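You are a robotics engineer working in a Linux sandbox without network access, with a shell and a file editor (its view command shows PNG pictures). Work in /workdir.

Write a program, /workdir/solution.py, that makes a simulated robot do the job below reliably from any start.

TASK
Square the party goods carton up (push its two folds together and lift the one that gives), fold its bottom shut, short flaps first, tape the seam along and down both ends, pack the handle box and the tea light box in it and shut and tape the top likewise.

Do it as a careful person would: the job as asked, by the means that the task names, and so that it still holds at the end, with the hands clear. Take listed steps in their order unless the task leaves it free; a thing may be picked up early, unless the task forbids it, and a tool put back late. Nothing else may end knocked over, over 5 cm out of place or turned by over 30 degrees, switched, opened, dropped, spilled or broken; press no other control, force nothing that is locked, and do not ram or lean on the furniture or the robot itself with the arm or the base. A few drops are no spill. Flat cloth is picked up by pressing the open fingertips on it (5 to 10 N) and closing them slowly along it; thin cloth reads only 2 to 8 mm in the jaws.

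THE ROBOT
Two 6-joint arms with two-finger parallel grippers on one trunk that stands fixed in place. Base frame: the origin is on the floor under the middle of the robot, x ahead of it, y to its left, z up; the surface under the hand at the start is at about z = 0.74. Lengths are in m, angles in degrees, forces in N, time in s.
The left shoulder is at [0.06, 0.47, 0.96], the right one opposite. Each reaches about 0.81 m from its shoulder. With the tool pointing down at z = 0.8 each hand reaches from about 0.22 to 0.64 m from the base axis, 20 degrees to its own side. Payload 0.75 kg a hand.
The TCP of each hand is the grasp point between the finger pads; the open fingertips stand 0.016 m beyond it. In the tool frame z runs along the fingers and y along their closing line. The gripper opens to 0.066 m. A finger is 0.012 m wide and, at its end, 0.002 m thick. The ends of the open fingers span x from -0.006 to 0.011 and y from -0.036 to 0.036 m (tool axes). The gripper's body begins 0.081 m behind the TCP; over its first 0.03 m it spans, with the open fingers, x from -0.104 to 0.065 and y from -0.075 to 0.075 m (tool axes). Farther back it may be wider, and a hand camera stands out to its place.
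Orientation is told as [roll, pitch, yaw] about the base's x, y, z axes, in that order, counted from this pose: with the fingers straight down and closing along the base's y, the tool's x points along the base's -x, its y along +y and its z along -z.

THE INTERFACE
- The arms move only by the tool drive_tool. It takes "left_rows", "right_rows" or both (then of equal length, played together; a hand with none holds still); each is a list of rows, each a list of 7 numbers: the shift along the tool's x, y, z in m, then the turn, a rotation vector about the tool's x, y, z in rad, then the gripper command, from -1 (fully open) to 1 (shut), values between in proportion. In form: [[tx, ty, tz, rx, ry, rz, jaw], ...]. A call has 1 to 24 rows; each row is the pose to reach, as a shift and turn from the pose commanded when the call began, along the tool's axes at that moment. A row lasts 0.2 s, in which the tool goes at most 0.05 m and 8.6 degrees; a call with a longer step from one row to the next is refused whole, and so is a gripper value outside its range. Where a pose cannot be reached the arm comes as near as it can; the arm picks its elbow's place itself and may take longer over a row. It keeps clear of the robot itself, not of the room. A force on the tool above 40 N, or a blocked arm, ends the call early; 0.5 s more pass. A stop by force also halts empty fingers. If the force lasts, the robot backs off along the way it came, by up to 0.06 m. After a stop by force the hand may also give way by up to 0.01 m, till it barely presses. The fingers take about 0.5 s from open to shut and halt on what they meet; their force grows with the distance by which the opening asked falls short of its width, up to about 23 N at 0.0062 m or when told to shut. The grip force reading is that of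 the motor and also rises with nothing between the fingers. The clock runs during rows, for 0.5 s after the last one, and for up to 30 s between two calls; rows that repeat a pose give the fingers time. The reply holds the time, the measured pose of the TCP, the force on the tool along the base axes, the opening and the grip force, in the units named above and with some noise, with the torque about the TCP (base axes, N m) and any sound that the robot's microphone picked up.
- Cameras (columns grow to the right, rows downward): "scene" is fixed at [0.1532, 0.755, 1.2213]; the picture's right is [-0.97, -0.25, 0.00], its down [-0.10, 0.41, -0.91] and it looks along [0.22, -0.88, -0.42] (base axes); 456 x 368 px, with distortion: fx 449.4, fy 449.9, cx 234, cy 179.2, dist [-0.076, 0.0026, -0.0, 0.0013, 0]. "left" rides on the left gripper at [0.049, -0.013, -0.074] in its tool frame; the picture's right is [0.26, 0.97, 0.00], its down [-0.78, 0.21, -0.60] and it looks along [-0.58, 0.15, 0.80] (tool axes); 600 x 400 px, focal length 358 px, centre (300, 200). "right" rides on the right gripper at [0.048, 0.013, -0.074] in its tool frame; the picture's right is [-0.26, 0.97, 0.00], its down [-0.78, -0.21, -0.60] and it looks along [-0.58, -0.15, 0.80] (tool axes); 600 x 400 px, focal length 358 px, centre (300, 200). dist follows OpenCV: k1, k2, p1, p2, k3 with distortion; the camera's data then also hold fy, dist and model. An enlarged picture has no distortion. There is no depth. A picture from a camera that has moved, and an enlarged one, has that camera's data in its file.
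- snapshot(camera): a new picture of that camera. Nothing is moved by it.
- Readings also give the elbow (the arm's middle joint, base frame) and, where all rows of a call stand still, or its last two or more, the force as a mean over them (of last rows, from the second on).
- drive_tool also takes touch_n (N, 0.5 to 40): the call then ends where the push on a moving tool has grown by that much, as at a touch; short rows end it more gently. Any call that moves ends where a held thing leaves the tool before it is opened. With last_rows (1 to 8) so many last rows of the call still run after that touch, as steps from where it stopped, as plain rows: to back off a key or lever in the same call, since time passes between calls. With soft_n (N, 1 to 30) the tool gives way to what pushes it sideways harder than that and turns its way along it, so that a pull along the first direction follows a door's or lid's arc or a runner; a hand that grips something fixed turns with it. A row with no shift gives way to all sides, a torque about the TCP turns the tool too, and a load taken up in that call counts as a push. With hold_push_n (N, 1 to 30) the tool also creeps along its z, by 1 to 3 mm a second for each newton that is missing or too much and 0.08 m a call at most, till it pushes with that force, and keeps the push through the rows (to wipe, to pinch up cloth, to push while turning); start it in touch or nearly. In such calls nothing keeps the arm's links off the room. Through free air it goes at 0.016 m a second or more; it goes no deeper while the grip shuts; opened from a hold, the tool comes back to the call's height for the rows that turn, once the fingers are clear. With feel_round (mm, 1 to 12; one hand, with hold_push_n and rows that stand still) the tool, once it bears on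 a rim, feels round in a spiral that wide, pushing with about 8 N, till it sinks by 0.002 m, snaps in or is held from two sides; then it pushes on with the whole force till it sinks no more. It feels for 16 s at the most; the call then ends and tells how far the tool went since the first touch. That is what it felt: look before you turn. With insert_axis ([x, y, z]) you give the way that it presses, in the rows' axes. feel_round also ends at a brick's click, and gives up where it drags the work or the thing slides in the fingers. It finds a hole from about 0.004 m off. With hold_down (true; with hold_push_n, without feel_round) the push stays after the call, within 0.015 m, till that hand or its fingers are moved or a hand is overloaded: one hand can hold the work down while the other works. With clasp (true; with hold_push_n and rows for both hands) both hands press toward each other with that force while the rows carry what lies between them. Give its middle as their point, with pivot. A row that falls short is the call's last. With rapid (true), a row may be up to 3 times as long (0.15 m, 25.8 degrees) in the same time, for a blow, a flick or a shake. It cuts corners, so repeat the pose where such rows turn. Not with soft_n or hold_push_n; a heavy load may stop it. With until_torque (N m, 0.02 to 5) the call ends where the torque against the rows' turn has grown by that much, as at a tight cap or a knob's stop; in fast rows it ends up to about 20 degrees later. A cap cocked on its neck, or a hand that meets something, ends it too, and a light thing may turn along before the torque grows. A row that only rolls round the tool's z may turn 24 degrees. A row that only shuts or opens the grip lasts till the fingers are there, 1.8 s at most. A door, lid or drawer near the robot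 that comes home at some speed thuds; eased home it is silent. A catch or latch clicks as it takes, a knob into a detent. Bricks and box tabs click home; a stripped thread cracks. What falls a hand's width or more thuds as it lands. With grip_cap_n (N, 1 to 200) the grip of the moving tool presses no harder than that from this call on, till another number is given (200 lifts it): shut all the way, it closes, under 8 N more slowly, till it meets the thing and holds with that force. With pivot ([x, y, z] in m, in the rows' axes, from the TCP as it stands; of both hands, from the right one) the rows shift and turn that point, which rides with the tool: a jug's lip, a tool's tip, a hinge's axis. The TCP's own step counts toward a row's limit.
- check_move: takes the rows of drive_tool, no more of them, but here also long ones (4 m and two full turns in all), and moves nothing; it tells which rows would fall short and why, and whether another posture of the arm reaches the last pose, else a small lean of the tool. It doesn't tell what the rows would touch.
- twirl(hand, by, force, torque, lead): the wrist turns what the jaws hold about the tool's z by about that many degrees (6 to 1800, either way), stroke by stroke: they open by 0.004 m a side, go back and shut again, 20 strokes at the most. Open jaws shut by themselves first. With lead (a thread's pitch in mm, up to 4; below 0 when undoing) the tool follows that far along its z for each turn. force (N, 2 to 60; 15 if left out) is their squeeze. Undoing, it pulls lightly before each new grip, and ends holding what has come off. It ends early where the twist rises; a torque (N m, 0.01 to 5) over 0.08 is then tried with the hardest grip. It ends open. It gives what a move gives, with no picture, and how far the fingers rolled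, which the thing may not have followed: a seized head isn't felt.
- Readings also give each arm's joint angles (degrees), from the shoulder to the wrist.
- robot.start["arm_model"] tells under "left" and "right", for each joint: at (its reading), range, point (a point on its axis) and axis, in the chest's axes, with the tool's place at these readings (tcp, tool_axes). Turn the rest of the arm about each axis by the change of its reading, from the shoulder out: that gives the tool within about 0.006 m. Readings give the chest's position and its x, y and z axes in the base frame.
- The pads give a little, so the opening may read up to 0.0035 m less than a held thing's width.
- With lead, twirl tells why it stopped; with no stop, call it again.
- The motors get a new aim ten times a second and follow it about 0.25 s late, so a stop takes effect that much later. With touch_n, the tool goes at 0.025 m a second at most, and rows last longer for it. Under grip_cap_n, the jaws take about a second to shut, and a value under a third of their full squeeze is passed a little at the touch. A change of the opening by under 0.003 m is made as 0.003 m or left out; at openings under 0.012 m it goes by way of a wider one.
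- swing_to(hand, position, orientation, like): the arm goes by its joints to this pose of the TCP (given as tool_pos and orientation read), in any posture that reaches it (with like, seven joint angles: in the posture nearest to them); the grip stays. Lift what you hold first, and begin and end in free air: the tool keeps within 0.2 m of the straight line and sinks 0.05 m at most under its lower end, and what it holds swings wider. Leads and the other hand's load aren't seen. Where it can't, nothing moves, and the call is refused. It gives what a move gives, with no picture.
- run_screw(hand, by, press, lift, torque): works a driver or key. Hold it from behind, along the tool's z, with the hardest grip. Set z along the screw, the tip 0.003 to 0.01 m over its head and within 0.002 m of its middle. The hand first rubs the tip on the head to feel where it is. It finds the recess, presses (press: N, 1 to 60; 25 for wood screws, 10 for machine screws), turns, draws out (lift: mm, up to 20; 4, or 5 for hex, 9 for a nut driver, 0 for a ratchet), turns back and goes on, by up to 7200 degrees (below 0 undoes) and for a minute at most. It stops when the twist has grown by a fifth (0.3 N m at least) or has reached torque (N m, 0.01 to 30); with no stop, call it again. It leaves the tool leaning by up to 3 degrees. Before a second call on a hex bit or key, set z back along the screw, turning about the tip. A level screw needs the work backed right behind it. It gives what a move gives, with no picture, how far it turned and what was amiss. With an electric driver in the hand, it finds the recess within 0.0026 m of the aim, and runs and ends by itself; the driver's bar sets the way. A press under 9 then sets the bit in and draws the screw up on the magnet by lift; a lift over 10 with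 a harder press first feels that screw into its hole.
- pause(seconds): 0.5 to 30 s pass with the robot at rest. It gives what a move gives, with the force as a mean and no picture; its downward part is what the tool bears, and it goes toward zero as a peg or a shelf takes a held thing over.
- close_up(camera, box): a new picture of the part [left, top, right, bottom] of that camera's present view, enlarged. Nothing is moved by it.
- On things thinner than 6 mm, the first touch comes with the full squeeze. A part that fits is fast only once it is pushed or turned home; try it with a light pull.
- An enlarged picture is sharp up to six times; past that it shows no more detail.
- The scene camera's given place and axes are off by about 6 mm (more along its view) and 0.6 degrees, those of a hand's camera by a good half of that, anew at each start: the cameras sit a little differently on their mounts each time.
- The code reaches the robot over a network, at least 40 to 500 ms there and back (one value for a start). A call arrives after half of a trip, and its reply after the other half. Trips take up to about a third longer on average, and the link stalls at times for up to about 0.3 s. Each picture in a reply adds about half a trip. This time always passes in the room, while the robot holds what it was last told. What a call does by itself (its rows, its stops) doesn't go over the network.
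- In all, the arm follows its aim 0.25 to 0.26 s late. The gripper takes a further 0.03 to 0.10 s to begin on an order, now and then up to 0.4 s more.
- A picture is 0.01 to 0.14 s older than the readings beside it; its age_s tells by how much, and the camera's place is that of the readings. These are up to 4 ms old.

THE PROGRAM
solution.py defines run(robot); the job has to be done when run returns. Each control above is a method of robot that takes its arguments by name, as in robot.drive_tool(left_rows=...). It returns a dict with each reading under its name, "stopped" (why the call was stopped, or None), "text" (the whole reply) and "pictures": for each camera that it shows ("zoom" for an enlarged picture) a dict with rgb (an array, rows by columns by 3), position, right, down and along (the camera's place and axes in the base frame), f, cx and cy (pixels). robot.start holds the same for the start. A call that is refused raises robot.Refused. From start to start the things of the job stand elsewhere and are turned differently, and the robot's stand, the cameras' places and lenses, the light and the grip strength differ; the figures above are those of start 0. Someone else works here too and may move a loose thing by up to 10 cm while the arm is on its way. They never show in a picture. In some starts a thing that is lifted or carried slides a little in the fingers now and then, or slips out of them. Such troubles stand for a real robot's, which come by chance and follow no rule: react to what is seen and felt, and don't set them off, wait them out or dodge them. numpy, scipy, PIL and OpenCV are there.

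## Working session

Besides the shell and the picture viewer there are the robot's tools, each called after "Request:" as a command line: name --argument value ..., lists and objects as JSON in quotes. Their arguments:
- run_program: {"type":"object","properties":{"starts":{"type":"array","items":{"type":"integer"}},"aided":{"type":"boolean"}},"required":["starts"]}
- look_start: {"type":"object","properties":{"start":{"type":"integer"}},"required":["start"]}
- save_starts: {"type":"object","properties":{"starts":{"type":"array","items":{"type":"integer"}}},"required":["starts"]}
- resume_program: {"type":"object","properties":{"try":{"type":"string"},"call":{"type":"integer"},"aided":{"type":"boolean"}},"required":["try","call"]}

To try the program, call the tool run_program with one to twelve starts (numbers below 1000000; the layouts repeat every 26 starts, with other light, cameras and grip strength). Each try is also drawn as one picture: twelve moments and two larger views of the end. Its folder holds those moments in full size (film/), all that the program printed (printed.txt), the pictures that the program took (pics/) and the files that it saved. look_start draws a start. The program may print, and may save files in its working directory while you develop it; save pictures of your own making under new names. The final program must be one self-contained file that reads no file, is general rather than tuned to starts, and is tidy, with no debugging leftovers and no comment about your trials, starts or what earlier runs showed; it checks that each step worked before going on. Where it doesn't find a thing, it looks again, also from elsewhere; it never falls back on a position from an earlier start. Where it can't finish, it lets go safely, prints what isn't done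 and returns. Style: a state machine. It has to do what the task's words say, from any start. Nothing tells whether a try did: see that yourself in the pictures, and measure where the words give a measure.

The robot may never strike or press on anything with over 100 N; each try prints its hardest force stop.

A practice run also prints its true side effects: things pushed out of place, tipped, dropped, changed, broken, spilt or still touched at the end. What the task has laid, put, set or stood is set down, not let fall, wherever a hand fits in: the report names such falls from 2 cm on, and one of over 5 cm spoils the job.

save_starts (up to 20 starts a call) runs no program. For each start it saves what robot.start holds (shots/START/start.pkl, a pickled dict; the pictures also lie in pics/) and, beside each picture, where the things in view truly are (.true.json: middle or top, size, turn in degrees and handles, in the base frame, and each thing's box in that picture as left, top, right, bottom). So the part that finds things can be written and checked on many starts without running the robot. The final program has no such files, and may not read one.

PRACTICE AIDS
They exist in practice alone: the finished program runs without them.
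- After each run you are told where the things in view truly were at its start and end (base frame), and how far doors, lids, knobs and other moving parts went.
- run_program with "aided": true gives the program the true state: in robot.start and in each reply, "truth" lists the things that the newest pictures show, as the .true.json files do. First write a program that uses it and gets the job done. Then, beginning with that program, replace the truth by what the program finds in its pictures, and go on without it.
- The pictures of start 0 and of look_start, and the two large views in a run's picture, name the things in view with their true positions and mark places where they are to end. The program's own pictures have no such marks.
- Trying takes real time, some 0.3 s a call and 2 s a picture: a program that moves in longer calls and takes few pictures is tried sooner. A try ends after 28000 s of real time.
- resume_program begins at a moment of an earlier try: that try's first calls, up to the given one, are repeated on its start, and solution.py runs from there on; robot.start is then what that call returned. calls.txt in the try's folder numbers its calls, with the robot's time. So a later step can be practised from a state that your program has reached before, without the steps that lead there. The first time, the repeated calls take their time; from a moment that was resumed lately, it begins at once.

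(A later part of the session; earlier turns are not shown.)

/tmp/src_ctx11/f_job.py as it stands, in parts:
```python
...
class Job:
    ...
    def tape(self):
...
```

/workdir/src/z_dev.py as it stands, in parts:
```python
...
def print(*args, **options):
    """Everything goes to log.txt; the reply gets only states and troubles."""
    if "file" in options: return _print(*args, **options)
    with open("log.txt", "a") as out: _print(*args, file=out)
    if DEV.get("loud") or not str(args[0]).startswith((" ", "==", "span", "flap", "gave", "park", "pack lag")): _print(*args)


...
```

```bash
cd /workdir && python3 /tmp/tl.py 132_start27 | cut -c1-150 | sed -n 71,125p; cat /tmp/tl.py
```

```text
[357] (-78 15 9) s4 r(-78 5 32) y-24 T-0.32 w21.8
[358] (-103 18 12) s20 r(-101 21 51) y-8 T-0.24 w21.8 | a(-101 -6) t(-96 5) b1.14
[360] (-103 20 17) s20 r(-102 22 55) y-5 T-0.39 w21.8
[361] (-103 18 17) s26 r(-102 27 54) y1 T-0.31 w21.8
[362] (-91 4 17) s26 r(-88 27 41) y-0 T-0.47 w21.8
[363] (-75 -11 17) s26 r(-72 27 28) y0 T-0.42 w21.8 | a(-72 10) t(-66 12) b1.19
[365] (-75 -17 17) s21 r(-73 23 23) y6 T-0.39 w21.8 | a(-73 9) t(-65 11) b1.34
[367] (-75 -23 17) s16 r(-74 19 19) y4 T-0.34 w21.8 | a(-74 7) t(-62 9) b1.36
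[369] (-75 -29 17) s13 r(-77 16 16) y4 T-0.16 w21.8 snap, rip | a(-77 7) t(-63 8) b1.35
[371] (-75 -35 17) s10 r(-79 11 14) y2 T-0.19 w21.8 | a(-79 6) t(-65 7) b1.27
[373] (-75 -37 17) s7 r(-79 11 14) y5 T-0.13 w21.8 | a(-79 6) t(-66 4) b1.24
[375] (-75 -37 17) s4 r(-78 10 14) y5 T0.03 w21.8 | a(-78 6) t(-65 5) b1.20
[377] (-75 -37 17) s1 r(-78 6 13) y2 T0.06 w21.8 | a(-78 2) t(-65 2) b1.19
[379] (-75 -37 17) s-0 r(-78 5 13) y2 T0.05 w21.8 | a(-78 2) t(-64 1) b1.17
[381] (-75 -37 17) s-1 r(-78 4 13) y1 T0.12 w21.8 | a(-78 1) t(-65 2) b1.15
[383] (-75 -37 17) s-2 r(-78 4 13) y1 T0.09 w21.8 | a(-78 1) t(-65 -0) b1.14
[385] (-75 -37 17) s-2 r(-78 3 13) y0 T0.11 w21.8 | a(-78 -0) t(-65 -1) b1.13
[387] (-75 -37 17) s-2 r(-78 2 13) y-1 T0.10 w21.8 | a(-78 -0) t(-65 -2) b1.13
[389] (-75 -37 17) s-2 r(-77 2 13) y-0 T0.06 w21.8 | a(-77 -0) t(-66 -0) b1.12
[391] (-75 -37 17) s-2 r(-77 2 13) y-0 T-0.06 w21.8 | a(-77 -0) t(-66 -0) b1.13
[393] (-75 -37 17) s-2 r(-78 1 13) y-1 T-0.10 w21.8 | a(-78 -1) t(-65 -3) b1.11
[395] (-75 -37 17) s-1 r(-78 1 13) y-1 T-0.08 w21.8 | a(-78 -1) t(-65 -2) b1.11
[397] (-75 -37 17) s-1 r(-78 1 13) y-1 T0.00 w21.8 | a(-78 -1) t(-65 -2) b1.12
[399] (-75 -37 17) s-0 r(-78 1 13) y-1 T0.03 w21.8 | a(-78 -1) t(-65 -2) b1.11
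[401] (-75 -37 17) s0 r(-78 1 12) y-1 T0.11 w21.8 | a(-78 -1) t(-64 -2) b1.12
[403] (-75 -37 17) s1 r(-78 1 12) y-1 T0.09 w21.8 | a(-78 -0) t(-64 -2) b1.12
[405] (-75 -37 17) s1 r(-78 1 12) y-0 T0.12 w21.8 | a(-78 -0) t(-64 -2) b1.10
[407] (-75 -37 17) s1 r(-78 1 12) y-0 T0.14 w21.8 | a(-78 -0) t(-64 -2) b1.11
[409] (-75 -37 17) s1 r(-78 2 12) y0 T0.09 w21.8 | a(-78 -0) t(-66 -2) b1.09
== bottom recover t=600
== bottom return_gun t=613
== bottom check_gun_home t=639
== bottom check_tape t=643
== bottom turn_for_taping t=649
== bottom fold_long_flaps t=652
== bottom recover t=680
== bottom turn_for_taping t=690
== bottom fold_long_flaps t=693
== bottom recover t=721
== bottom turn_for_taping t=732
== bottom fold_long_flaps t=734
== bottom recover t=762
import sys,re,glob
d=glob.glob('/workdir/runs/'+sys.argv[1]+'*')[0]
a,b=(int(x) for x in sys.argv[2:4]) if len(sys.argv)>2 else (0,99999)
rows=[]
looks={}
band=''
for l in open(d+'/log.txt'):
    if l.strip().startswith('band'): band=l.split()[1]
    m=re.match(r'\s+\[(\d+)\] (roller\w*) (.*?) sup(.*)',l)
    if m:
        if m[2]=='roller': rows.append((int(m[1]),'  LINE '+m[3][m[3].find(' at'):]+m[4]))
        else: looks[int(m[1])]=' | '+m[2][7]+m[3].replace(' true ',' t')+(' b'+band if m[2][7]=='a' else '')
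    m=re.match(r'== \[(\d+)\] (.*)',l)
    if m: rows.append((int(m[1])+.5,'== '+m[2]))
for l in open(d+'/tape.txt'):
    n=int(l[1:l.index(']')]); t=re.sub(r'est \((-?\d+) (-?\d+)\) ',r'y\2',l.strip()).replace('side ','s').replace('read ','r').replace('  ',' ')
    rows.append((n,t+looks.pop(n+1,'')))
rows+=[(n,'  '+t) for n,t in looks.items()]
for n,t in sorted(rows):
    if a<=n<=b: print(t)
```

```bash
cd /workdir && python3 /tmp/tl.py 132_start26 | cut -c1-130 | grep -v "== .*\(room\|blank\|flaps\|stand\|pack\|turn\)" | sed -n 1,175p
```

```text
== bottom survey t=0
== bottom square_up t=113
== bottom take_gun t=331
== bottom tape_far_end t=378
  LINE  at (-174 -20 981) hand (69 21 220) 0.60 0.92
  LINE  at (-158 -1 981) hand (68 27 218) 0.59 0.88
[232] (-166 25 11) s-1 r(-162 -1 25) y-1 T-0.32 w21.7
[233] (-156 -54 3) s-1 r(-153 -1 -52) y-1 T-0.07 w21.7 | a(-153 -2) b1.50
[235] (-102 -54 -5) s-12 r(-119 1 -54) y0 T1.02 w22.0 rip | a(-136 -1) b1.55
[237] (-102 -38 -3) s-11 r(-118 0 -51) y-2 T0.54 w22.0 | a(-136 -3) b1.50
[239] (-97 -38 -3) s-9 r(-114 2 -51) y-1 T1.08 w22.3 | a(-136 -2) b1.51
[241] (-99 -22 0) s-7 r(-113 4 -35) y0 T0.40 w22.3 | a(-136 -2) b1.39
[243] (-92 -22 0) s-6 r(-109 7 -34) y1 T0.58 w22.6 rip | a(-136 -1) b1.42
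[245] (-88 -9 3) s-5 r(-108 11 -20) y2 T0.75 w22.6 | a(-136 2) b1.50
[247] (-86 1 6) s-6 r(-108 10 -9) y1 T0.96 w22.6 rip
[248] (-86 8 8) s-6 r(-104 5 2) y-4 T0.73 w22.6 rip
[249] (-86 15 9) s-6 r(-92 -3 9) y-12 T0.14 w22.6
[250] (-86 22 10) s-6 r(-85 -6 14) y-15 T-0.37 w21.7
[251] (-103 18 12) s1 r(-98 -5 14) y-14 T-0.39 w21.7 rip | a(-98 -3) b1.50
[253] (-103 20 17) s1 r(-100 -1 13) y0 T-0.35 w21.7
[254] (-103 18 17) s4 r(-100 2 14) y3 T-0.25 w21.7
[255] (-91 4 17) s4 r(-100 4 12) y5 T0.36 w21.7
[256] (-75 -11 17) s4 r(-87 3 6) y5 T0.70 w22.0 | a(-87 1) b1.25
[258] (-58 -11 18) s4 r(-72 5 2) y3 T0.77 w22.6 rip | a(-72 -0) b1.36
[260] (-41 -10 19) s4 r(-53 3 2) y-3 T0.80 w22.6 rip | a(-53 -3) b1.32
== bottom tape_seam t=410
   | o(-75 3) t(-77 -4)
[265] (-24 -12 23) s5 r(-37 5 -0) y5 T0.77 w22.6 | o(-58 3) t(-59 -3)
[267] (-7 -15 28) s4 r(-22 4 -2) y2 T0.98 w22.6 rip | o(-39 0) t(-41 -5)
[269] (10 -16 33) s4 r(-1 1 -3) y-2 T0.86 w22.6 rip | o(-16 -3) t(-18 -10)
[271] (27 -19 37) s5 r(15 2 -3) y-2 T0.87 w22.6 rip | o(4 -3) t(2 -7)
[273] (44 -22 42) s7 r(31 3 -3) y-2 T1.19 w22.6 | o(22 -1) t(20 -6)
[275] (61 -26 46) s7 r(46 4 -3) y-0 T1.59 w22.6 rip | o(39 -1) t(38 -6)
[280] (78 -30 51) s8 r(61 3 -4) y-2 T2.01 w22.9 rip
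[281] (95 -33 56) s9 r(77 6 -4) y1 T2.45 w22.9 rip
[282] (112 -34 57) s9 r(91 6 -4) y1 T2.75 w22.9 rip
[283] (129 -34 57) s8 r(109 5 -4) y-1 T2.67 w23.2 rip
== bottom tape_near_end t=442
[284] (137 -34 57) s9 r(117 5 -5) y-1 T2.79 w23.2
[285] (145 -34 57) s9 r(143 12 -35) y7 T-0.32 w22.6
[286] (145 30 57) s9 r(145 13 20) y7 T-0.66 w22.6
[287] (133 30 57) s9 r(136 13 22) y7 T-0.49 w22.6
[288] (126 30 57) s9 r(129 12 22) y6 T-0.53 w22.6
[289] (119 30 57) s9 r(121 13 22) y7 T-0.49 w22.6
[290] (112 30 57) s9 r(118 11 21) y6 T-0.65 w22.6 rip
[291] (105 30 57) s9 r(117 9 19) y4 T-0.94 w22.6
[292] (98 30 57) s9 r(112 10 18) y4 T-1.10 w22.6
[293] (91 30 57) s9 r(106 10 16) y4 T-1.32 w22.6
[294] (80 30 57) s9 r(99 8 14) y2 T-1.53 w22.6
[295] (73 18 57) s9 r(95 7 5) y2 T-1.51 w22.6
[296] (69 6 57) s9 r(90 6 -7) y1 T-1.61 w22.9
[297] (66 -6 57) s9 r(90 4 -17) y-1 T-1.60 w22.9
[298] (66 -18 57) s9 r(89 5 -27) y-1 T-1.67 w22.9
[299] (66 -30 57) s9 r(89 5 -38) y-1 T-1.62 w22.9
[300] (66 -42 57) s9 r(89 4 -51) y-1 T-1.57 w22.9
[301] (145 -42 57) s9 r(140 12 -45) y7 T-0.50 w22.6
[302] (145 30 57) s9 r(144 13 19) y8 T-0.65 w22.6
[303] (133 30 57) s20 r(134 23 24) y17 T-0.40 w22.6
[304] (126 30 57) s20 r(128 24 23) y18 T-0.49 w22.6
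[305] (119 30 57) s20 r(121 23 22) y18 T-0.45 w22.6
[306] (112 30 57) s20 r(114 24 22) y19 T-0.48 w22.6
[307] (105 30 57) s20 r(107 24 23) y19 T-0.46 w22.6
[308] (98 30 57) s20 r(100 23 23) y18 T-0.49 w22.6
[309] (91 30 57) s20 r(94 24 23) y18 T-0.51 w22.6
[310] (84 30 57) s20 r(89 24 23) y19 T-0.60 w22.6
[311] (77 30 57) s20 r(89 20 21) y15 T-0.91 w22.6
[312] (70 30 57) s20 r(89 17 19) y11 T-1.34 w22.6
[313] (63 30 57) s20 r(82 19 17) y13 T-1.42 w22.6
[314] (56 18 57) s20 r(76 18 5) y13 T-1.50 w22.9
[315] (50 6 57) s20 r(74 16 -8) y11 T-1.71 w22.9
[316] (49 -6 57) s20 r(73 17 -18) y11 T-1.69 w22.9
[317] (49 -18 57) s20 r(72 16 -27) y11 T-1.66 w22.9
[318] (49 -30 57) s20 r(72 17 -39) y12 T-1.65 w22.9
[319] (49 -42 57) s20 r(71 17 -51) y12 T-1.69 w22.9
[320] (145 -42 57) s20 r(140 25 -46) y20 T-0.51 w22.6 snap
[321] (145 30 57) s20 r(144 26 21) y20 T-0.66 w22.6
[322] (133 30 57) s-3 r(132 6 26) y0 T-0.48 w22.6
[323] (126 30 57) s-3 r(128 1 25) y-4 T-0.47 w22.6
[324] (119 30 57) s-3 r(122 1 22) y-5 T-0.49 w22.6
[325] (112 30 57) s-3 r(114 1 22) y-4 T-0.45 w22.6
[326] (105 30 57) s-3 r(108 1 22) y-5 T-0.50 w22.6
[327] (98 30 57) s-3 r(101 1 21) y-5 T-0.46 w22.6
[328] (91 30 57) s-3 r(93 1 21) y-4 T-0.50 w22.6
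[329] (84 30 57) s-3 r(86 1 22) y-5 T-0.48 w22.6
[330] (77 30 57) s-3 r(82 0 21) y-5 T-0.62 w22.6
[331] (70 30 57) s-3 r(81 -1 21) y-6 T-0.78 w22.6
[332] (63 30 57) s-3 r(81 -3 21) y-8 T-1.02 w22.6
[333] (55 30 57) s-3 r(82 -7 17) y-13 T-1.49 w22.6
[334] (56 18 57) s-3 r(81 -7 6) y-12 T-1.58 w22.9
[335] (55 6 57) s-3 r(80 -6 -4) y-12 T-1.56 w22.9
[336] (54 -6 57) s-3 r(80 -7 -16) y-12 T-1.60 w22.9
[337] (54 -18 57) s-3 r(80 -7 -28) y-12 T-1.63 w22.9
[338] (54 -30 57) s-3 r(80 -7 -41) y-13 T-1.69 w22.9
[339] (54 -42 57) s-3 r(79 -6 -53) y-12 T-1.72 w22.9
[340] (145 -42 57) s-3 r(141 1 -46) y-4 T-0.48 w22.6
[341] (145 30 57) s-3 r(144 2 18) y-4 T-0.67 w22.6
[342] (133 30 57) s31 r(133 31 25) y25 T-0.45 w22.6
[343] (126 30 57) s31 r(128 34 26) y28 T-0.34 w22.6
[344] (119 30 57) s31 r(121 35 25) y30 T-0.46 w22.6
[345] (112 30 57) s31 r(115 35 24) y29 T-0.48 w22.6
[346] (105 30 57) s31 r(107 36 23) y30 T-0.50 w22.6
[347] (98 30 57) s31 r(100 35 23) y30 T-0.49 w22.6
[348] (91 30 57) s31 r(93 35 24) y29 T-0.48 w22.6
[349] (84 30 57) s31 r(86 35 24) y30 T-0.48 w22.6
[350] (77 30 57) s31 r(79 35 24) y29 T-0.46 w22.6
[351] (70 30 57) s31 r(73 35 24) y30 T-0.52 w22.6
[352] (63 30 57) s31 r(70 33 24) y27 T-0.74 w22.6 rip
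[353] (56 30 57) s31 r(70 30 21) y25 T-1.08 w22.6
[354] (145 18 57) s31 r(142 35 14) y29 T-0.49 w22.6
[355] (133 18 57) s31 r(134 35 10) y29 T-0.46 w22.6
[356] (126 18 57) s31 r(127 36 10) y30 T-0.47 w22.6
[357] (119 18 57) s31 r(120 36 11) y30 T-0.49 w22.6
[358] (112 18 57) s31 r(112 35 11) y30 T-0.47 w22.6
[359] (105 18 57) s31 r(107 37 11) y31 T-0.47 w22.6
[360] (98 18 57) s31 r(99 36 11) y31 T-0.45 w22.6
[361] (91 18 57) s31 r(92 36 10) y30 T-0.49 w22.6
[362] (84 18 57) s31 r(86 35 11) y30 T-0.50 w22.6
[363] (77 18 57) s31 r(78 36 12) y31 T-0.47 w22.6
[364] (70 18 57) s31 r(71 35 12) y30 T-0.50 w22.6
[365] (63 18 57) s31 r(70 33 11) y28 T-0.77 w22.6
[366] (56 18 57) s31 r(70 31 8) y25 T-1.16 w22.6
[367] (145 6 57) s31 r(140 36 3) y30 T-0.50 w22.6
[368] (133 6 57) s31 r(133 36 -0) y31 T-0.45 w22.6
[369] (126 6 57) s31 r(126 36 -1) y31 T-0.45 w22.6
[370] (119 6 57) s31 r(119 36 -1) y31 T-0.45 w22.6
[371] (112 6 57) s31 r(112 37 -1) y31 T-0.46 w22.6
[372] (105 6 57) s31 r(105 36 -1) y31 T-0.48 w22.6
[373] (98 6 57) s31 r(97 36 -1) y31 T-0.49 w22.6
[374] (91 6 57) s31 r(91 36 -0) y30 T-0.49 w22.6
[375] (84 6 57) s31 r(84 36 1) y30 T-0.49 w22.6
[376] (77 6 57) s31 r(78 36 -0) y30 T-0.47 w22.6
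[377] (70 6 57) s31 r(70 36 1) y30 T-0.52 w22.6
[378] (63 6 57) s31 r(69 33 -1) y28 T-0.78 w22.6
[379] (56 6 57) s31 r(69 31 -4) y26 T-1.17 w22.6 rip
[380] (145 -6 57) s31 r(140 35 -9) y29 T-0.50 w22.6
[381] (133 -6 57) s32 r(131 36 -13) y31 T-0.44 w22.6
[382] (126 -6 57) s32 r(125 37 -13) y31 T-0.40 w22.6
[383] (119 -6 57) s32 r(118 36 -13) y31 T-0.46 w22.6
[384] (112 -6 57) s32 r(111 37 -13) y32 T-0.49 w22.6
[385] (105 -6 57) s32 r(106 37 -13) y32 T-0.44 w22.6
[386] (98 -6 57) s32 r(98 37 -13) y32 T-0.48 w22.6
[387] (91 -6 57) s32 r(92 38 -13) y32 T-0.49 w22.6
[388] (84 -6 57) s32 r(85 38 -12) y33 T-0.43 w22.6
[389] (77 -6 57) s32 r(78 38 -13) y32 T-0.48 w22.6
[390] (70 -6 57) s32 r(71 39 -13) y33 T-0.47 w22.6
[391] (63 -6 57) s32 r(69 36 -14) y31 T-0.74 w22.6 rip
[392] (56 -6 57) s32 r(68 34 -17) y29 T-1.13 w22.6
[393] (145 -18 57) s32 r(139 38 -21) y32 T-0.50 w22.6
[394] (133 -18 57) s30 r(131 36 -24) y30 T-0.44 w22.6
[395] (126 -18 57) s30 r(125 36 -24) y30 T-0.43 w22.6
[396] (119 -18 57) s30 r(118 36 -25) y30 T-0.48 w22.6
[397] (112 -18 57) s30 r(110 36 -24) y31 T-0.45 w22.6
[398] (105 -18 57) s30 r(104 36 -24) y30 T-0.47 w22.6
[399] (98 -18 57) s30 r(97 36 -24) y30 T-0.44 w22.6
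[400] (91 -18 57) s30 r(90 36 -25) y30 T-0.44 w22.6
[401] (84 -18 57) s30 r(83 35 -25) y30 T-0.49 w22.6
[402] (77 -18 57) s30 r(76 36 -24) y30 T-0.43 w22.6
[403] (70 -18 57) s30 r(70 36 -24) y30 T-0.47 w22.6
[404] (63 -18 57) s30 r(69 34 -26) y28 T-0.79 w22.6
[405] (56 -18 57) s30 r(69 32 -29) y26 T-1.24 w22.6
[406] (145 -30 57) s30 r(140 37 -33) y31 T-0.48 w22.6
[407] (133 -30 57) s29 r(131 36 -37) y30 T-0.44 w22.6
[408] (126 -30 57) s29 r(124 35 -37) y29 T-0.41 w22.6
[409] (119 -30 57) s29 r(118 35 -36) y29 T-0.41 w22.6
[410] (112 -30 57) s29 r(110 35 -37) y29 T-0.42 w22.6
[411] (105 -30 57) s29 r(103 35 -37) y29 T-0.45 w22.6
[412] (98 -30 57) s29 r(96 35 -37) y29 T-0.46 w22.6
[413] (91 -30 57) s29 r(89 34 -37) y29 T-0.43 w22.6
[414] (84 -30 57) s29 r(82 34 -37) y28 T-0.43 w22.6
[415] (77 -30 57) s29 r(75 35 -36) y29 T-0.48 w22.6
[416] (70 -30 57) s29 r(69 34 -37) y28 T-0.49 w22.6
[417] (63 -30 57) s29 r(69 33 -39) y27 T-0.88 w22.6
[418] (56 -30 57) s29 r(68 31 -42) y26 T-1.23 w22.6
[419] (145 -42 57) s29 r(139 34 -45) y28 T-0.49 w22.6
[420] (133 -42 57) s30 r(130 37 -48) y31 T-0.43 w22.6
```

```bash
cd /workdir && for r in 132_start39 132_start48 126_start33 132_start29; do echo $r; python3 /tmp/tl.py $r | awk '/tape_near_end/{f=1} /return_gun/{f=0} f' | cut -c1-70 | awk '{gsub(/ w2[0-9.]*/,""); sub(/^\[[0-9]*\] /,""); sub(/ 57\)/,")"); sub(/ s-?[0-9]* /," "); printf "%s; ", $0} /==/{print ""}' | cut -c1-1500; echo; done
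```

```text
132_start39
== bottom tape_near_end t=457; 
(118 -34) r(106 2 -20) y0 T0.89; (126 -34) r(114 1 -20) y-1 T1.00 rip; (134 -34) r(122 -0 -20) y-2 T0.96; (142 -34) r(141 2 -36) y0 T-0.44; (142 30) r(143 3 18) y2 T-0.69; (130 30) r(133 9 22) y7 T-0.35; (123 30) r(125 9 23) y7 T-0.39; (116 30) r(119 9 22) y7 T-0.42; (109 30) r(112 8 22) y7 T-0.43; (102 30) r(107 7 22) y6 T-0.38; (95 30) r(95 8 24) y6 T-0.28; (88 30) r(89 9 24) y7 T-0.36; (81 30) r(81 8 24) y7 T-0.24; (74 30) r(75 9 23) y7 T-0.28; (67 30) r(68 8 23) y6 T-0.26; (60 30) r(60 7 23) y5 T-0.27; (53 30) r(54 7 23) y6 T-0.26 snap; (142 18) r(140 8 17) y6 T-0.47; (130 18) r(129 10 11) y9 T-0.31; (123 18) r(123 10 11) y8 T-0.34; (116 18) r(117 9 11) y8 T-0.41; (109 18) r(117 7 10) y6 T-0.59; (102 18) r(116 5 7) y3 T-0.97 rip; (95 18) r(115 4 6) y2 T-1.13; (89 18) r(115 2 5) y1 T-1.31; (89 6) r(114 1 -5) y-0 T-1.33; (88 -6) r(114 1 -15) y-0 T-1.30 rip; (88 -18) r(113 0 -24) y-1 T-1.35; (87 -30) r(112 0 -36) y-1 T-1.32 rip; (86 -42) r(112 0 -48) y-1 T-1.37; (86 -54) r(112 0 -59) y-1 T-1.32; (142 -54) r(139 8 -57) y7 T-0.54; (190 70 46) r(191 10 66) y8 T-0.64 snap; == top tape_near_end t=1222; 
(118 -34) r(106 23 -23) y-1 T1.03; (126 -34) r(114 24 -24) y-1 T0.98; (134 -34) r(132 28 -41) y4 T-0.46; (134 30) r(132 29 12) y4 T-0.75; (122 30) r(121 32 15) y8 T-0.45; (115 30) r(114 32 16) y8 T-0.48; (108 30) r(108 32 16) y8 T-0.51; (101 30) r(100 32 16) y8 T-0.50; (94 30) r(99 29 17) y5 T-0.49; (87 30) r(86 29 21) y5 T-0.18; (80 30) r(80 30 21) y6 T-0.09; (73 30) r(72 30 20) y6 T-0.15; (66 30) r(64 31 21) y7 T-0.17; (59 30) r(58 30 20) y6 T-0.19; (52 30) r(51 31 20) y7 T-0.23; (45 30) r(45 30 20) y6 T-0.23; (134 18) r(130 29 13) y5 T-0.54 snap; (122 18) r(120 34 6) y10 T-0.34; (115 18) r(112 35 5) y11 T-0.42; (108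 18) r(107 36 5) y12 T-0.48; (101 18) r(105 34 4) y10 T-0.69; (94 18) r(105 33 2) y9 T-0.98; (87 18) r(104 31 -1) y7 T-1.25 rip; (78 18) r(104 30 -3) y6 T-1.60; (78 6) r(103 28 -9) y4 T-1.52; (77 -6) r(102 28 -18) y3 T-1.53 rip; (76 -18) r(102 27 -30) y3 T-1.54 rip; (76 -30) r(101 26 -42) y2 T-1.50; (75 -42) r(101 26 -53) y2 T-1.56 snap, rip; (75 -54) r(101 26 -65) y2 T-1.59; (134 -54) r(128 34 -59) y10 T-0.56; (190 70 46) r(186 32 56) y8 T-0.45 snap; 

132_start48
== bottom tape_near_end t=589; 
(149 -34) r(128 -9 -10) y-1 T2.30 rip; (157 -34) r(136 -9 -10) y-1 T2.30; (165 -34) r(163 -2 -38) y6 T-0.27; (165 30) r(164 -3 14) y5 T-0.67; (153 30) r(154 0 18) y8 T-0.46; (146 30) r(147 1 17) y9 T-0.45; (139 30) r(140 1 18) y9 T-0.45; (132 30) r(136 0 19) y8 T-0.45; (125 30) r(134 -1 20) y6 T-0.63; (118 30) r(134 -4 20) y4 T-0.66; (108 30) r(132 -8 22) y0 T-0.72; (106 18) r(133 -12 19) y-4 T-0.23; (107 6) r(133 -13 12) y-6 T-0.03; (107 -6) r(135 -16 5) y-8 T0.18; (109 -18) r(139 -17 -3) y-9 T0.54; (113 -30) r(140 -17 -13) y-9 T0.82; (114 -42) r(140 -17 -19) y-9 T1.49; (165 -42) r(160 -0 -48) y8 T-0.51; (165 30) r(163 -0 13) y8 T-0.67; (153 30) r(152 10 20) y18 T-0.31; (146 30) r(146 10 20) y18 T-0.33; (139 30) r(139 11 19) y19 T-0.32; (132 30) r(133 11 19) y19 T-0.38; (125 30) r(126 11 19) y19 T-0.41; (118 30) r(119 12 19) y20 T-0.45; (111 30) r(118 10 19) y18 T-0.53; (104 30) r(117 8 20) y16 T-0.66; (97 30) r(116 6 21) y14 T-0.76; (90 30) r(114 3 22) y11 T-0.69; (88 18) r(116 -2 21) y5 T-0.28; (90 6) r(121 -5 13) y3 T-0.11; (95 -6) r(124 -6 5) y2 T0.13; (98 -18) r(128 -6 -3) y2 T0.61; (102 -30) r(131 -7 -14) y1 T0.81; (105 -42) r(132 -8 -19) y0 T1.59; (165 -42) r(160 11 -48) y19 T-0.49; (165 30) r(163 12 14) y20 T-0.64; (153 30) r(152 -8 22) y-0 T-0.50; (146 30) r(147 -11 19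) y-3 T-0.47; (139 30) r(141 -11 16) y-3 T-0.46; (132 30) r(134 -11 16) y-3 T-0.47; (125 30) r(126 -11 17) y-3 T-0.45; (118 30) r(120 -12 16) y-4 T-0.48; (111 30) r(113 -11 17) y-3 T-0.50; (104 30) r(1
(137 -34) r(120 -0 -17) y-1 T1.78; (145 -34) r(129 -1 -17) y-2 T1.78 rip; (153 -34) r(137 -1 -17) y-2 T1.75; (161 -34) r(161 6 -39) y5 T-0.24; (161 30) r(160 8 10) y7 T-0.70; (149 30) r(150 7 14) y6 T-0.44; (142 30) r(143 8 14) y7 T-0.45; (135 30) r(136 8 15) y7 T-0.44; (128 30) r(132 7 15) y7 T-0.53; (121 30) r(130 4 18) y3 T-0.34; (114 30) r(114 6 20) y5 T-0.08; (107 30) r(106 7 20) y6 T-0.01; (100 30) r(99 6 20) y5 T-0.02; (93 30) r(93 7 20) y6 T-0.06; (86 30) r(86 6 20) y6 T-0.07; (79 30) r(79 7 20) y6 T-0.12; (72 30) r(72 7 20) y6 T-0.08; (161 18) r(158 5 12) y5 T-0.52 snap; (149 18) r(148 11 5) y11 T-0.35; (142 18) r(142 12 4) y11 T-0.43; (135 18) r(140 11 3) y10 T-0.64; (128 18) r(138 10 3) y9 T-0.78; (121 18) r(135 9 0) y8 T-1.08 rip; (114 18) r(135 8 -2) y7 T-1.28; (109 18) r(134 7 -3) y6 T-1.53; (108 6) r(134 5 -9) y4 T-1.43 rip; (108 -6) r(134 4 -19) y3 T-1.48; (108 -18) r(134 4 -30) y3 T-1.42 rip; (108 -30) r(134 4 -42) y3 T-1.54; (108 -42) r(134 4 -53) y3 T-1.49 snap, rip; (108 -54) r(133 4 -66) y3 T-1.48; (161 -54) r(156 11 -60) y10 T-0.53; (190 70 46) r(190 9 54) y8 T-0.41 snap; 

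126_start33
== bottom tape_near_end t=468; 
(135 -34) r(123 -21 -13) y-1 T1.22 rip; (143 -34) r(133 -22 -14) y-2 T1.20; (151 -34) r(150 -18 -31) y3 T-0.29; (151 30) r(152 -17 22) y3 T-0.64; (139 30) r(140 -12 25) y9 T-0.45; (132 30) r(134 -11 26) y10 T-0.51; (125 30) r(128 -12 26) y9 T-0.49; (118 30) r(121 -11 26) y9 T-0.47; (111 30) r(114 -12 26) y8 T-0.51; (104 30) r(107 -11 25) y10 T-0.50; (97 30) r(101 -10 25) y10 T-0.48; (90 30) r(92 -11 25) y10 T-0.48 snap; (83 30) r(87 -11 25) y10 T-0.50; (76 30) r(80 -11 25) y9 T-0.49; (69 30) r(73 -12 26) y8 T-0.51; (62 30) r(65 -11 26) y9 T-0.50; (151 18) r(148 -13 21) y7 T-0.46; (139 18) r(140 -13 15) y7 T-0.40; (132 18) r(135 -12 15) y9 T-0.40; (125 18) r(127 -11 14) y10 T-0.44; (118 18) r(119 -12 15) y9 T-0.34; (111 18) r(112 -12 15) y8 T-0.34; (104 18) r(105 -12 15) y9 T-0.29; (97 18) r(99 -11 15) y9 T-0.39; (90 18) r(91 -11 15) y9 T-0.36; (83 18) r(84 -12 15) y8 T-0.41; (76 18) r(76 -12 16) y8 T-0.38; (69 18) r(71 -13 15) y8 T-0.43; (62 18) r(64 -12 16) y8 T-0.46; (151 6) r(149 -11 9) y9 T-0.41; (139 6) r(141 -13 5) y7 T-0.48; (132 6) r(134 -12 4) y8 T-0.48; (125 6) r(131 -15 4) y6 T-0.48; (118 6) r(130 -17 6) y3 T-0.51 rip; (111 6) r(130 -21 6) y-0 T-0.62; (104 6) r(128 -22 7) y-1 T-0.63; (102 -6) r(124 -27 5) y-6 T-0.07; (98 -18) r(123 -30 -2) y-10 T0.26; (97 -30) r(122 -33 -7) y-12 T0.58; (96 -42) r(123 -35 -18) y-14 T0.80; (97 -54) r(110 -23 -46) y-3 T-0.71 rip; (90 -66) r(102 -18 -65) y2 T-0.95; (151 -66) r(147 -15 -62) y5 T-0.46; (151 6) r(149 -11 -0) y10 T-0.62; (
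(143 -39) r(130 -7 -22) y1 T0.67 rip; (151 -39) r(137 -7 -22) y1 T0.74; (159 -39) r(146 -8 -22) y1 T0.79; (167 -39) r(163 -4 -36) y5 T-0.52; (167 30) r(162 -1 22) y7 T-0.61; (155 30) r(154 -2 25) y6 T-0.48; (148 30) r(146 -2 26) y7 T-0.49; (141 30) r(139 -3 26) y6 T-0.47; (134 30) r(133 -2 26) y7 T-0.44; (127 30) r(126 -2 25) y7 T-0.47; (120 30) r(118 -2 26) y6 T-0.50; (113 30) r(112 -2 26) y6 T-0.49; (106 30) r(104 -1 26) y7 T-0.55 snap; (99 30) r(99 -2 27) y6 T-0.48; (92 30) r(90 -1 27) y7 T-0.47; (85 30) r(83 -2 28) y6 T-0.51; (78 30) r(77 -2 27) y7 T-0.48; (167 18) r(162 -4 22) y4 T-0.49; (155 18) r(153 1 14) y9 T-0.36; (148 18) r(146 2 13) y11 T-0.46; (141 18) r(138 4 13) y12 T-0.46; (134 18) r(130 4 14) y12 T-0.47; (127 18) r(124 4 14) y12 T-0.45; (120 18) r(118 4 13) y12 T-0.49; (113 18) r(111 4 13) y12 T-0.47; (106 18) r(104 4 14) y12 T-0.49; (99 18) r(97 3 14) y11 T-0.47; (92 18) r(91 3 15) y11 T-0.47; (85 18) r(85 3 14) y11 T-0.45; (78 18) r(78 4 15) y12 T-0.51; (167 6) r(163 2 9) y11 T-0.46; (155 6) r(154 1 4) y9 T-0.46; (148 6) r(146 1 1) y9 T-0.45; (141 6) r(143 -1 2) y8 T-0.47; (134 6) r(134 -2 6) y6 T-0.13; (127 6) r(125 -0 6) y8 T-0.08; (120 6) r(118 0 6) y9 T-0.14; (113 6) r(110 0 6) y8 T-0.09; (106 6) r(104 -1 6) y7 T-0.15; (99 6) r(98 0 6) y9 T-0.21; (92 6) r(91 -0 6) y8 T-0.24; (85 6) r(84 -0 6) y8 T-0.18; (78 6) r(76 -0 6) y8 T-0.28; (167 -6) r(163 -1 -2) y8 T-0.49; (155 -6) r(153 3 -9) y11 T-0.45; (148 -6) r(151 2 -13) y10 T-0.67 rip; (141 -6) r(150 1 -1

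132_start29
== bottom tape_near_end t=565; 
(135 -34) r(116 7 -17) y-0 T2.09 rip; (143 -34) r(125 6 -17) y-1 T2.12; (151 -34) r(149 13 -42) y6 T-0.36; (151 30) r(150 14 13) y6 T-0.66; (139 30) r(140 15 15) y8 T-0.43; (132 30) r(133 16 15) y8 T-0.46; (125 30) r(126 15 16) y7 T-0.46; (118 30) r(120 14 15) y7 T-0.48; (111 30) r(115 12 14) y5 T-0.62; (104 30) r(115 10 13) y3 T-0.87 rip; (97 30) r(114 7 10) y-0 T-1.17; (88 30) r(114 6 8) y-2 T-1.48; (88 18) r(114 5 -2) y-2 T-1.52; (88 6) r(113 5 -10) y-2 T-1.47 rip; (87 -6) r(113 5 -20) y-2 T-1.35; (87 -18) r(112 4 -31) y-3 T-1.38 rip; (86 -30) r(112 3 -43) y-4 T-1.47; (86 -42) r(112 3 -54) y-4 T-1.37; (151 -42) r(146 13 -50) y5 T-0.48; (190 70 46) r(192 11 61) y4 T-0.61 snap; 
```

```bash
cd /workdir && python3 /tmp/tl.py 132_start26 600 2000 | awk '/top tape_far_end/{f=1} f' | cut -c1-130 | awk '/tape_near_end/{n=1; print; next} /==/{n=0} n{c++; if (c<46) print; next} {print}' | head -150
```

```text
== top tape_far_end t=1072
  LINE  at (-161 -5 908) hand (72 30 205) 0.43 0.92
  LINE  at (-162 -3 901) hand (72 31 205) 0.46 0.89
[694] (-166 25 11) s-5 r(-164 1 21) y1 T-0.09 w21.7
[695] (-156 -54 3) s-5 r(-158 -1 -52) y-1 T-0.28 w21.7 | a(-158 -5) b1.47
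[697] (-102 -54 -5) s-13 r(-122 4 -54) y0 T0.98 w21.7 | a(-136 -1) b1.53
[699] (-102 -38 -3) s-12 r(-122 5 -55) y0 T0.57 w21.7 | a(-136 -1) b1.52
[701] (-97 -22 0) s-12 r(-118 7 -37) y0 T0.51 w22.0 rip | a(-136 -1) b1.38
[703] (-92 -22 0) s-11 r(-114 8 -37) y1 T0.59 w22.0 | a(-136 -1) b1.37
[705] (-88 -9 3) s-10 r(-110 9 -24) y-0 T0.44 w22.3 rip | a(-136 -1) b1.41
[707] (-82 -9 3) s-10 r(-107 10 -23) y1 T0.61 w22.6 | a(-136 -0) b1.40
[709] (-78 1 6) s-10 r(-105 9 -12) y-1 T0.76 w22.6 rip
[710] (-78 8 8) s-10 r(-101 5 0) y-5 T0.69 w22.6 rip
[711] (-78 15 9) s-10 r(-90 -0 7) y-10 T0.29 w22.6
[712] (-78 22 10) s-10 r(-80 -6 12) y-16 T0.01 w22.0
[713] (-103 18 12) s0 r(-102 -1 13) y-11 T-0.23 w21.7 rip | a(-102 -8) b1.22
[715] (-103 20 17) s0 r(-108 5 10) y-2 T-0.10 w21.7
[716] (-103 18 17) s8 r(-105 8 11) y1 T0.02 w21.7
[717] (-91 4 17) s8 r(-103 10 10) y3 T0.46 w21.7
[718] (-75 -11 17) s8 r(-90 8 3) y1 T0.66 w22.3 | a(-90 -1) b1.11
[720] (-58 -11 18) s9 r(-75 9 1) y-0 T0.86 w22.6 | a(-75 -3) b1.20
[722] (-41 -10 19) s10 r(-57 10 0) y-2 T0.82 w22.6 rip | a(-57 -3) b1.25
== top tape_seam t=1104
   | o(-83 1) t(-83 -4)
[727] (-24 -12 23) s11 r(-39 12 -2) y2 T0.87 w22.6 rip | o(-64 0) t(-64 -5)
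[729] (-7 -13 28) s11 r(-22 10 -3) y-1 T0.74 w22.6 rip | o(-45 -1) t(-45 -7)
[731] (10 -17 33) s12 r(-3 11 -4) y-0 T0.58 w22.6 rip | o(-22 -1) t(-24 -5)
[733] (27 -22 37) s12 r(12 11 -5) y-1 T0.94 w22.6 rip | o(-6 -2) t(-5 -7)
[735] (44 -23 42) s13 r(28 11 -6) y-2 T1.07 w22.6 rip | o(12 -2) t(12 -7)
[737] (61 -26 46) s14 r(44 13 -7) y1 T1.35 w22.6 rip | o(30 1) t(30 -4)
[743] (78 -30 51) s14 r(59 15 -8) y2 T1.60 w22.9 rip
[744] (95 -33 56) s13 r(74 15 -10) y2 T1.89 w22.9 rip
[745] (112 -34 57) s12 r(90 12 -10) y-1 T2.15 w22.9 rip
[746] (129 -34 57) s12 r(108 11 -10) y-1 T2.20 w22.9
== top tape_near_end t=1138
[747] (137 -34 57) s13 r(116 11 -10) y-1 T2.15 w22.9 rip
[748] (145 -34 57) s13 r(125 11 -10) y-1 T2.16 w22.9
[749] (153 -34 57) s13 r(148 19 -37) y6 T-0.28 w22.3
[750] (153 30 57) s13 r(147 22 13) y9 T-0.68 w22.3
[751] (141 30 57) s11 r(138 19 17) y6 T-0.47 w22.3
[752] (134 30 57) s11 r(131 19 17) y6 T-0.47 w22.3
[753] (127 30 57) s11 r(125 19 16) y6 T-0.46 w22.3
[754] (120 30 57) s11 r(121 17 19) y4 T-0.37 w22.3
[755] (113 30 57) s11 r(120 15 20) y2 T-0.46 w22.3
[756] (106 30 57) s11 r(120 13 20) y0 T-0.57 w22.3
[757] (99 30 57) s11 r(119 10 20) y-2 T-0.68 w22.3
[758] (93 30 57) s11 r(118 8 21) y-4 T-0.77 w22.3
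[759] (92 18 57) s11 r(118 2 21) y-10 T-0.38 w22.3
[760] (92 6 57) s11 r(121 -3 16) y-16 T-0.21 w22.0
[761] (95 -6 57) s11 r(124 -4 7) y-16 T0.22 w21.7
[762] (98 -18 57) s11 r(128 -7 -1) y-20 T0.66 w21.7
[763] (102 -30 57) s11 r(133 -8 -11) y-21 T0.83 w22.3
[764] (107 -42 57) s11 r(134 -9 -17) y-22 T1.65 w22.9
[765] (153 -42 57) s11 r(147 17 -46) y4 T-0.54 w22.3
[766] (153 30 57) s11 r(148 20 13) y7 T-0.67 w22.3
[767] (141 30 57) s23 r(139 30 17) y18 T-0.43 w22.3
[768] (134 30 57) s23 r(132 30 18) y18 T-0.46 w22.3
[769] (127 30 57) s23 r(125 30 18) y18 T-0.45 w22.3
[770] (120 30 57) s23 r(119 31 19) y18 T-0.42 w22.3
[771] (113 30 57) s23 r(116 27 20) y14 T-0.36 w22.3
[772] (106 30 57) s23 r(111 26 24) y13 T-0.29 w22.3
[773] (99 30 57) s23 r(110 23 23) y11 T-0.46 w22.3
[774] (92 30 57) s23 r(110 21 23) y8 T-0.57 w22.3
[775] (84 30 57) s23 r(78 28 26) y15 T-0.04 w22.3
[776] (70 18 57) s23 r(65 28 16) y15 T0.26 w21.7
[777] (70 6 57) s23 r(65 25 13) y12 T0.45 w21.7
[778] (70 -6 57) s23 r(63 23 7) y10 T0.86 w21.7
[779] (70 -18 57) s23 r(62 23 -4) y10 T0.99 w22.3
[780] (70 -30 57) s23 r(60 22 -9) y9 T1.79 w22.6
[781] (70 -42 57) s23 r(56 19 -10) y6 T2.84 w22.9
[782] (153 -42 57) s23 r(146 29 -46) y16 T-0.27 w22.3 rip
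[783] (153 30 57) s23 r(147 32 15) y19 T-0.67 w22.3
[784] (141 30 57) s1 r(137 11 23) y-2 T-0.51 w22.3
[785] (134 30 57) s1 r(132 8 21) y-5 T-0.47 w22.3
[786] (127 30 57) s1 r(125 9 17) y-4 T-0.47 w22.3
[787] (120 30 57) s1 r(119 9 16) y-4 T-0.48 w22.3
[788] (113 30 57) s1 r(116 6 19) y-7 T-0.36 w22.3
[789] (106 30 57) s1 r(115 3 20) y-10 T-0.43 w22.3
[790] (99 30 57) s1 r(114 1 20) y-12 T-0.56 w22.3
[791] (92 30 57) s1 r(113 -2 20) y-15 T-0.64 w22.3
== top return_gun t=1252
== top check_gun_home t=1278
== top check_tape t=1282
== top turn_for_taping t=1289
== top fold_long_flaps t=1292
== top take_gun t=1320
== top tape_far_end t=1367
  LINE  at (-168 -8 900) hand (73 26 213) 0.39 0.89
  LINE  at (-156 -1 899) hand (73 32 211) 0.44 0.89
[896] (-166 25 11) s-5 r(-163 1 22) y1 T-0.10 w21.7
[897] (-156 -54 3) s-5 r(-153 0 -56) y0 T-0.20 w21.7 | a(-153 -6) b1.52
[899] (-102 -54 -5) s-12 r(-121 4 -54) y-3 T0.87 w21.7 | a(-136 -3) b1.53
[901] (-101 -38 -3) s-9 r(-119 9 -52) y2 T0.82 w22.0 | a(-136 0) b1.51
[903] (-99 -22 0) s-9 r(-118 9 -38) y0 T0.41 w22.0 | a(-136 -1) b1.40
[905] (-92 -22 0) s-9 r(-114 11 -37) y1 T0.61 w22.3 rip | a(-136 0) b1.38
[907] (-88 -9 3) s-9 r(-110 11 -23) y1 T0.58 w22.3 | a(-136 1) b1.41
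[909] (-84 1 6) s-9 r(-108 11 -12) y-0 T0.62 w22.3 rip
[910] (-84 8 8) s-9 r(-100 3 2) y-8 T0.50 w22.6 rip
[911] (-84 15 9) s-9 r(-93 -0 6) y-11 T0.04 w22.6
[912] (-103 18 12) s1 r(-106 7 -1) y-3 T-0.10 w22.3 | a(-106 -2) b0.80
[914] (-103 20 17) s1 r(-107 9 -0) y0 T-0.13 w22.0
[915] (-103 18 17) s3 r(-108 10 -1) y1 T-0.02 w22.0
[916] (-91 4 17) s3 r(-108 13 -2) y4 T0.54 w22.0
[917] (-75 -11 17) s3 r(-106 24 -21) y16 T1.03 w22.9 rip | a(-106 6) b1.03
[919] (-91 20 17) s3 r(-91 11 10) y-8 T-0.02 w21.7 rip
[920] (-91 18 17) s-3 r(-91 5 10) y-14 T-0.12 w21.7
[921] (-79 4 17) s-3 r(-92 1 9) y-18 T0.39 w21.7
[922] (-63 -7 18) s-3 r(-77 -2 1) y-20 T0.67 w22.3 | a(-77 -7) b0.88
[924] (-79 20 17) s-3 r(-78 4 11) y-1 T-0.07 w21.7 rip
[925] (-79 18 17) s4 r(-79 3 10) y-2 T-0.06 w21.7
[926] (-67 4 17) s4 r(-79 4 9) y-1 T0.48 w21.7
[927] (-51 -7 18) s4 r(-65 3 2) y-1 T0.68 w22.3 | a(-65 -2) b0.98
[929] (-34 -9 21) s5 r(-53 5 -2) y-0 T0.93 w22.6 rip | a(-53 -3) b1.24
[931] (-17 -10 25) s6 r(-59 13 3) y6 T0.19 w22.3 | a(-59 -10) b1.21
[933] (-47 20 19) s6 r(-45 13 10) y-10 T-0.14 w21.7 rip
[934] (-47 18 19) s16 r(-47 14 10) y-10 T0.16 w21.7
[935] (-35 4 19) s16 r(-46 15 9) y-9 T0.40 w21.7
[936] (-19 -15 25) s16 r(-56 17 7) y-7 T0.24 w21.7 | a(-56 -10) b1.24
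[938] (-49 20 19) s16 r(-48 23 10) y-4 T-0.11 w21.7 rip
[939] (-49 18 19) s26 r(-50 25 10) y-1 T0.03 w21.7
[940] (-37 4 19) s26 r(-49 25 8) y-2 T0.46 w21.7
[941] (-21 -20 24) s26 r(-55 25 4) y-2 T0.34 w22.0 rip | a(-55 -7) b1.38
[943] (-4 -28 29) s29 r(-70 39 7) y7 T0.39 w23.5 | a(-70 -33) b1.35
== top recover t=1422
== top return_gun t=1438
== top check_gun_home t=1462
== top check_tape t=1466
== top turn_for_taping t=1472
== top fold_long_flaps t=1474
== top recover t=1502
== top turn_for_taping t=1512
== top fold_long_flaps t=1514
== top take_gun t=1542
== top tape_far_end t=1586
  LINE  at (-169 3 888) hand (84 24 214) 0.47 0.86
  LINE  at (-157 -1 897) hand (84 29 211) 0.44 0.79
[1031] (-166 25 11) s-6 r(-162 1 15) y1 T-0.11 w21.7
[1032] (-156 -54 3) s-6 r(-154 -1 -56) y-1 T-0.22 w21.7 | a(-154 -1) b1.55
[1034] (-102 -54 -5) s-17 r(-123 2 -60) y1 T0.96 w21.7 | a(-136 -1) b1.56
[1036] (-102 -38 -3) s-16 r(-122 2 -48) y-1 T0.72 w22.0 | a(-136 -1) b1.49
[1038] (-99 -22 0) s-16 r(-120 4 -44) y1 T0.51 w22.0 rip | a(-136 -1) b1.46
[1040] (-94 -22 0) s-15 r(-116 6 -44) y0 T0.58 w22.0 | a(-136 -1) b1.46
[1042] (-89 -9 3) s-14 r(-113 7 -30) y1 T0.53 w22.3 rip | a(-136 -3) b1.41
[1044] (-84 -9 3) s-12 r(-109 10 -29) y-1 T0.59 w22.6 | a(-136 -3) b1.42
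[1046] (-80 1 6) s-9 r(-107 12 -18) y-0 T0.70 w22.6 rip
[1047] (-80 8 8) s-9 r(-107 12 -11) y-1 T0.76 w22.6
[1048] (-80 15 9) s-9 r(-100 7 -0) y-6 T0.62 w22.6 rip
[1049] (-80 22 10) s-9 r(-81 -5 8) y-18 T0.03 w22.3
[1050] (-103 18 12) s-4 r(-99 -7 9) y-20 T-0.09 w21.7 | a(-99 -14) b1.35
[1052] (-103 20 17) s-4 r(-101 -5 8) y-12 T-0.09 w21.7
```

```bash
cd /workdir && cat > /tmp/tab.py <<'E'
import glob,re,sys
for f in sorted(glob.glob('/workdir/runs/1[123][0-9]_*/tape.txt')):
    rows=[]
    for l in open(f):
        m=re.match(r'\[(\d+)\] \((-?\d+) (-?\d+) (-?\d+)\) side (-?\d+) read \((-?\d+) (-?\d+) (-?\d+)\).*T(-?[\d.]+) w[\d.]+ ?(.*)',l)
        if m: rows.append([float(x) for x in m.groups()[:9]]+[m[10]])
    looks={}
    for l in open(f.replace('tape.txt','log.txt')):
        m=re.match(r'\s+\[(\d+)\] roller_on_top \((-?\d+) (-?\d+)\)',l)
        if m: looks[int(m[1])]=int(m[2])
    for i,r in enumerate(rows):
        if r[2]==18 and r[3]==12:
            w=[q for q in rows[max(0,i-12):i] if q[2]==-9 and q[3]==3]
            top=[q for q in rows[i+1:i+14] if q[8]>0.3 and q[1]<0]
            o=[looks[int(q[0])+1]-q[5] for q in rows[i:i+14] if int(q[0])+1 in looks]
            if w and top: print(f[14:-9],int(r[0]),'wall',w[-1][5],'T',w[-1][8],'edge z',rows[i-1][7],'first press',top[0][5],top[0][7],top[0][8],'second',*( (top[1][5],top[1][7],top[1][8]) if len(top)>1 else ()),'drift',o[:2])
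E
python3 /tmp/tab.py
```

```text
132_start26 251 wall -108.0 T 0.75 edge z 14.0 first press -100.0 12.0 0.36 second -87.0 6.0 0.7 drift [-21.0, -17.0]
132_start26 713 wall -107.0 T 0.61 edge z 12.0 first press -103.0 10.0 0.46 second -90.0 3.0 0.66 drift [-25.0, -23.0]
132_start26 912 wall -110.0 T 0.58 edge z 6.0 first press -108.0 -2.0 0.54 second -106.0 -21.0 1.03 drift []
132_start26 1050 wall -109.0 T 0.59 edge z 8.0 first press -101.0 7.0 0.48 second -87.0 0.0 0.72 drift []
132_start26 1145 wall -115.0 T 0.78 edge z 11.0 first press -99.0 8.0 0.43 second -85.0 2.0 0.73 drift []
132_start29 286 wall -117.0 T 1.01 edge z 9.0 first press -103.0 8.0 0.38 second -88.0 1.0 0.63 drift [-15.0, -14.0]
132_start39 239 wall -94.0 T 0.8 edge z 13.0 first press -97.0 7.0 0.31 second -85.0 -3.0 0.4 drift [-26.0, -23.0]
132_start39 661 wall -101.0 T 0.82 edge z 5.0 first press -85.0 -10.0 0.44 second -70.0 -14.0 0.5 drift [-21.0, -18.0]
132_start47 394 wall -105.0 T 0.76 edge z 18.0 first press -85.0 7.0 0.38 second -70.0 2.0 0.54 drift [-10.0, -1.0]
132_start47 512 wall -120.0 T 0.58 edge z 6.0 first press -92.0 -1.0 0.33 second -78.0 -5.0 0.62 drift [11.0, 3.0]
132_start48 247 wall -104.0 T 0.83 edge z 13.0 first press -105.0 12.0 0.44 second -90.0 4.0 0.55 drift [-28.0, -21.0]
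132_start48 652 wall -105.0 T 0.74 edge z 10.0 first press -100.0 10.0 0.41 second -84.0 2.0 0.59 drift [-30.0, -32.0]
```

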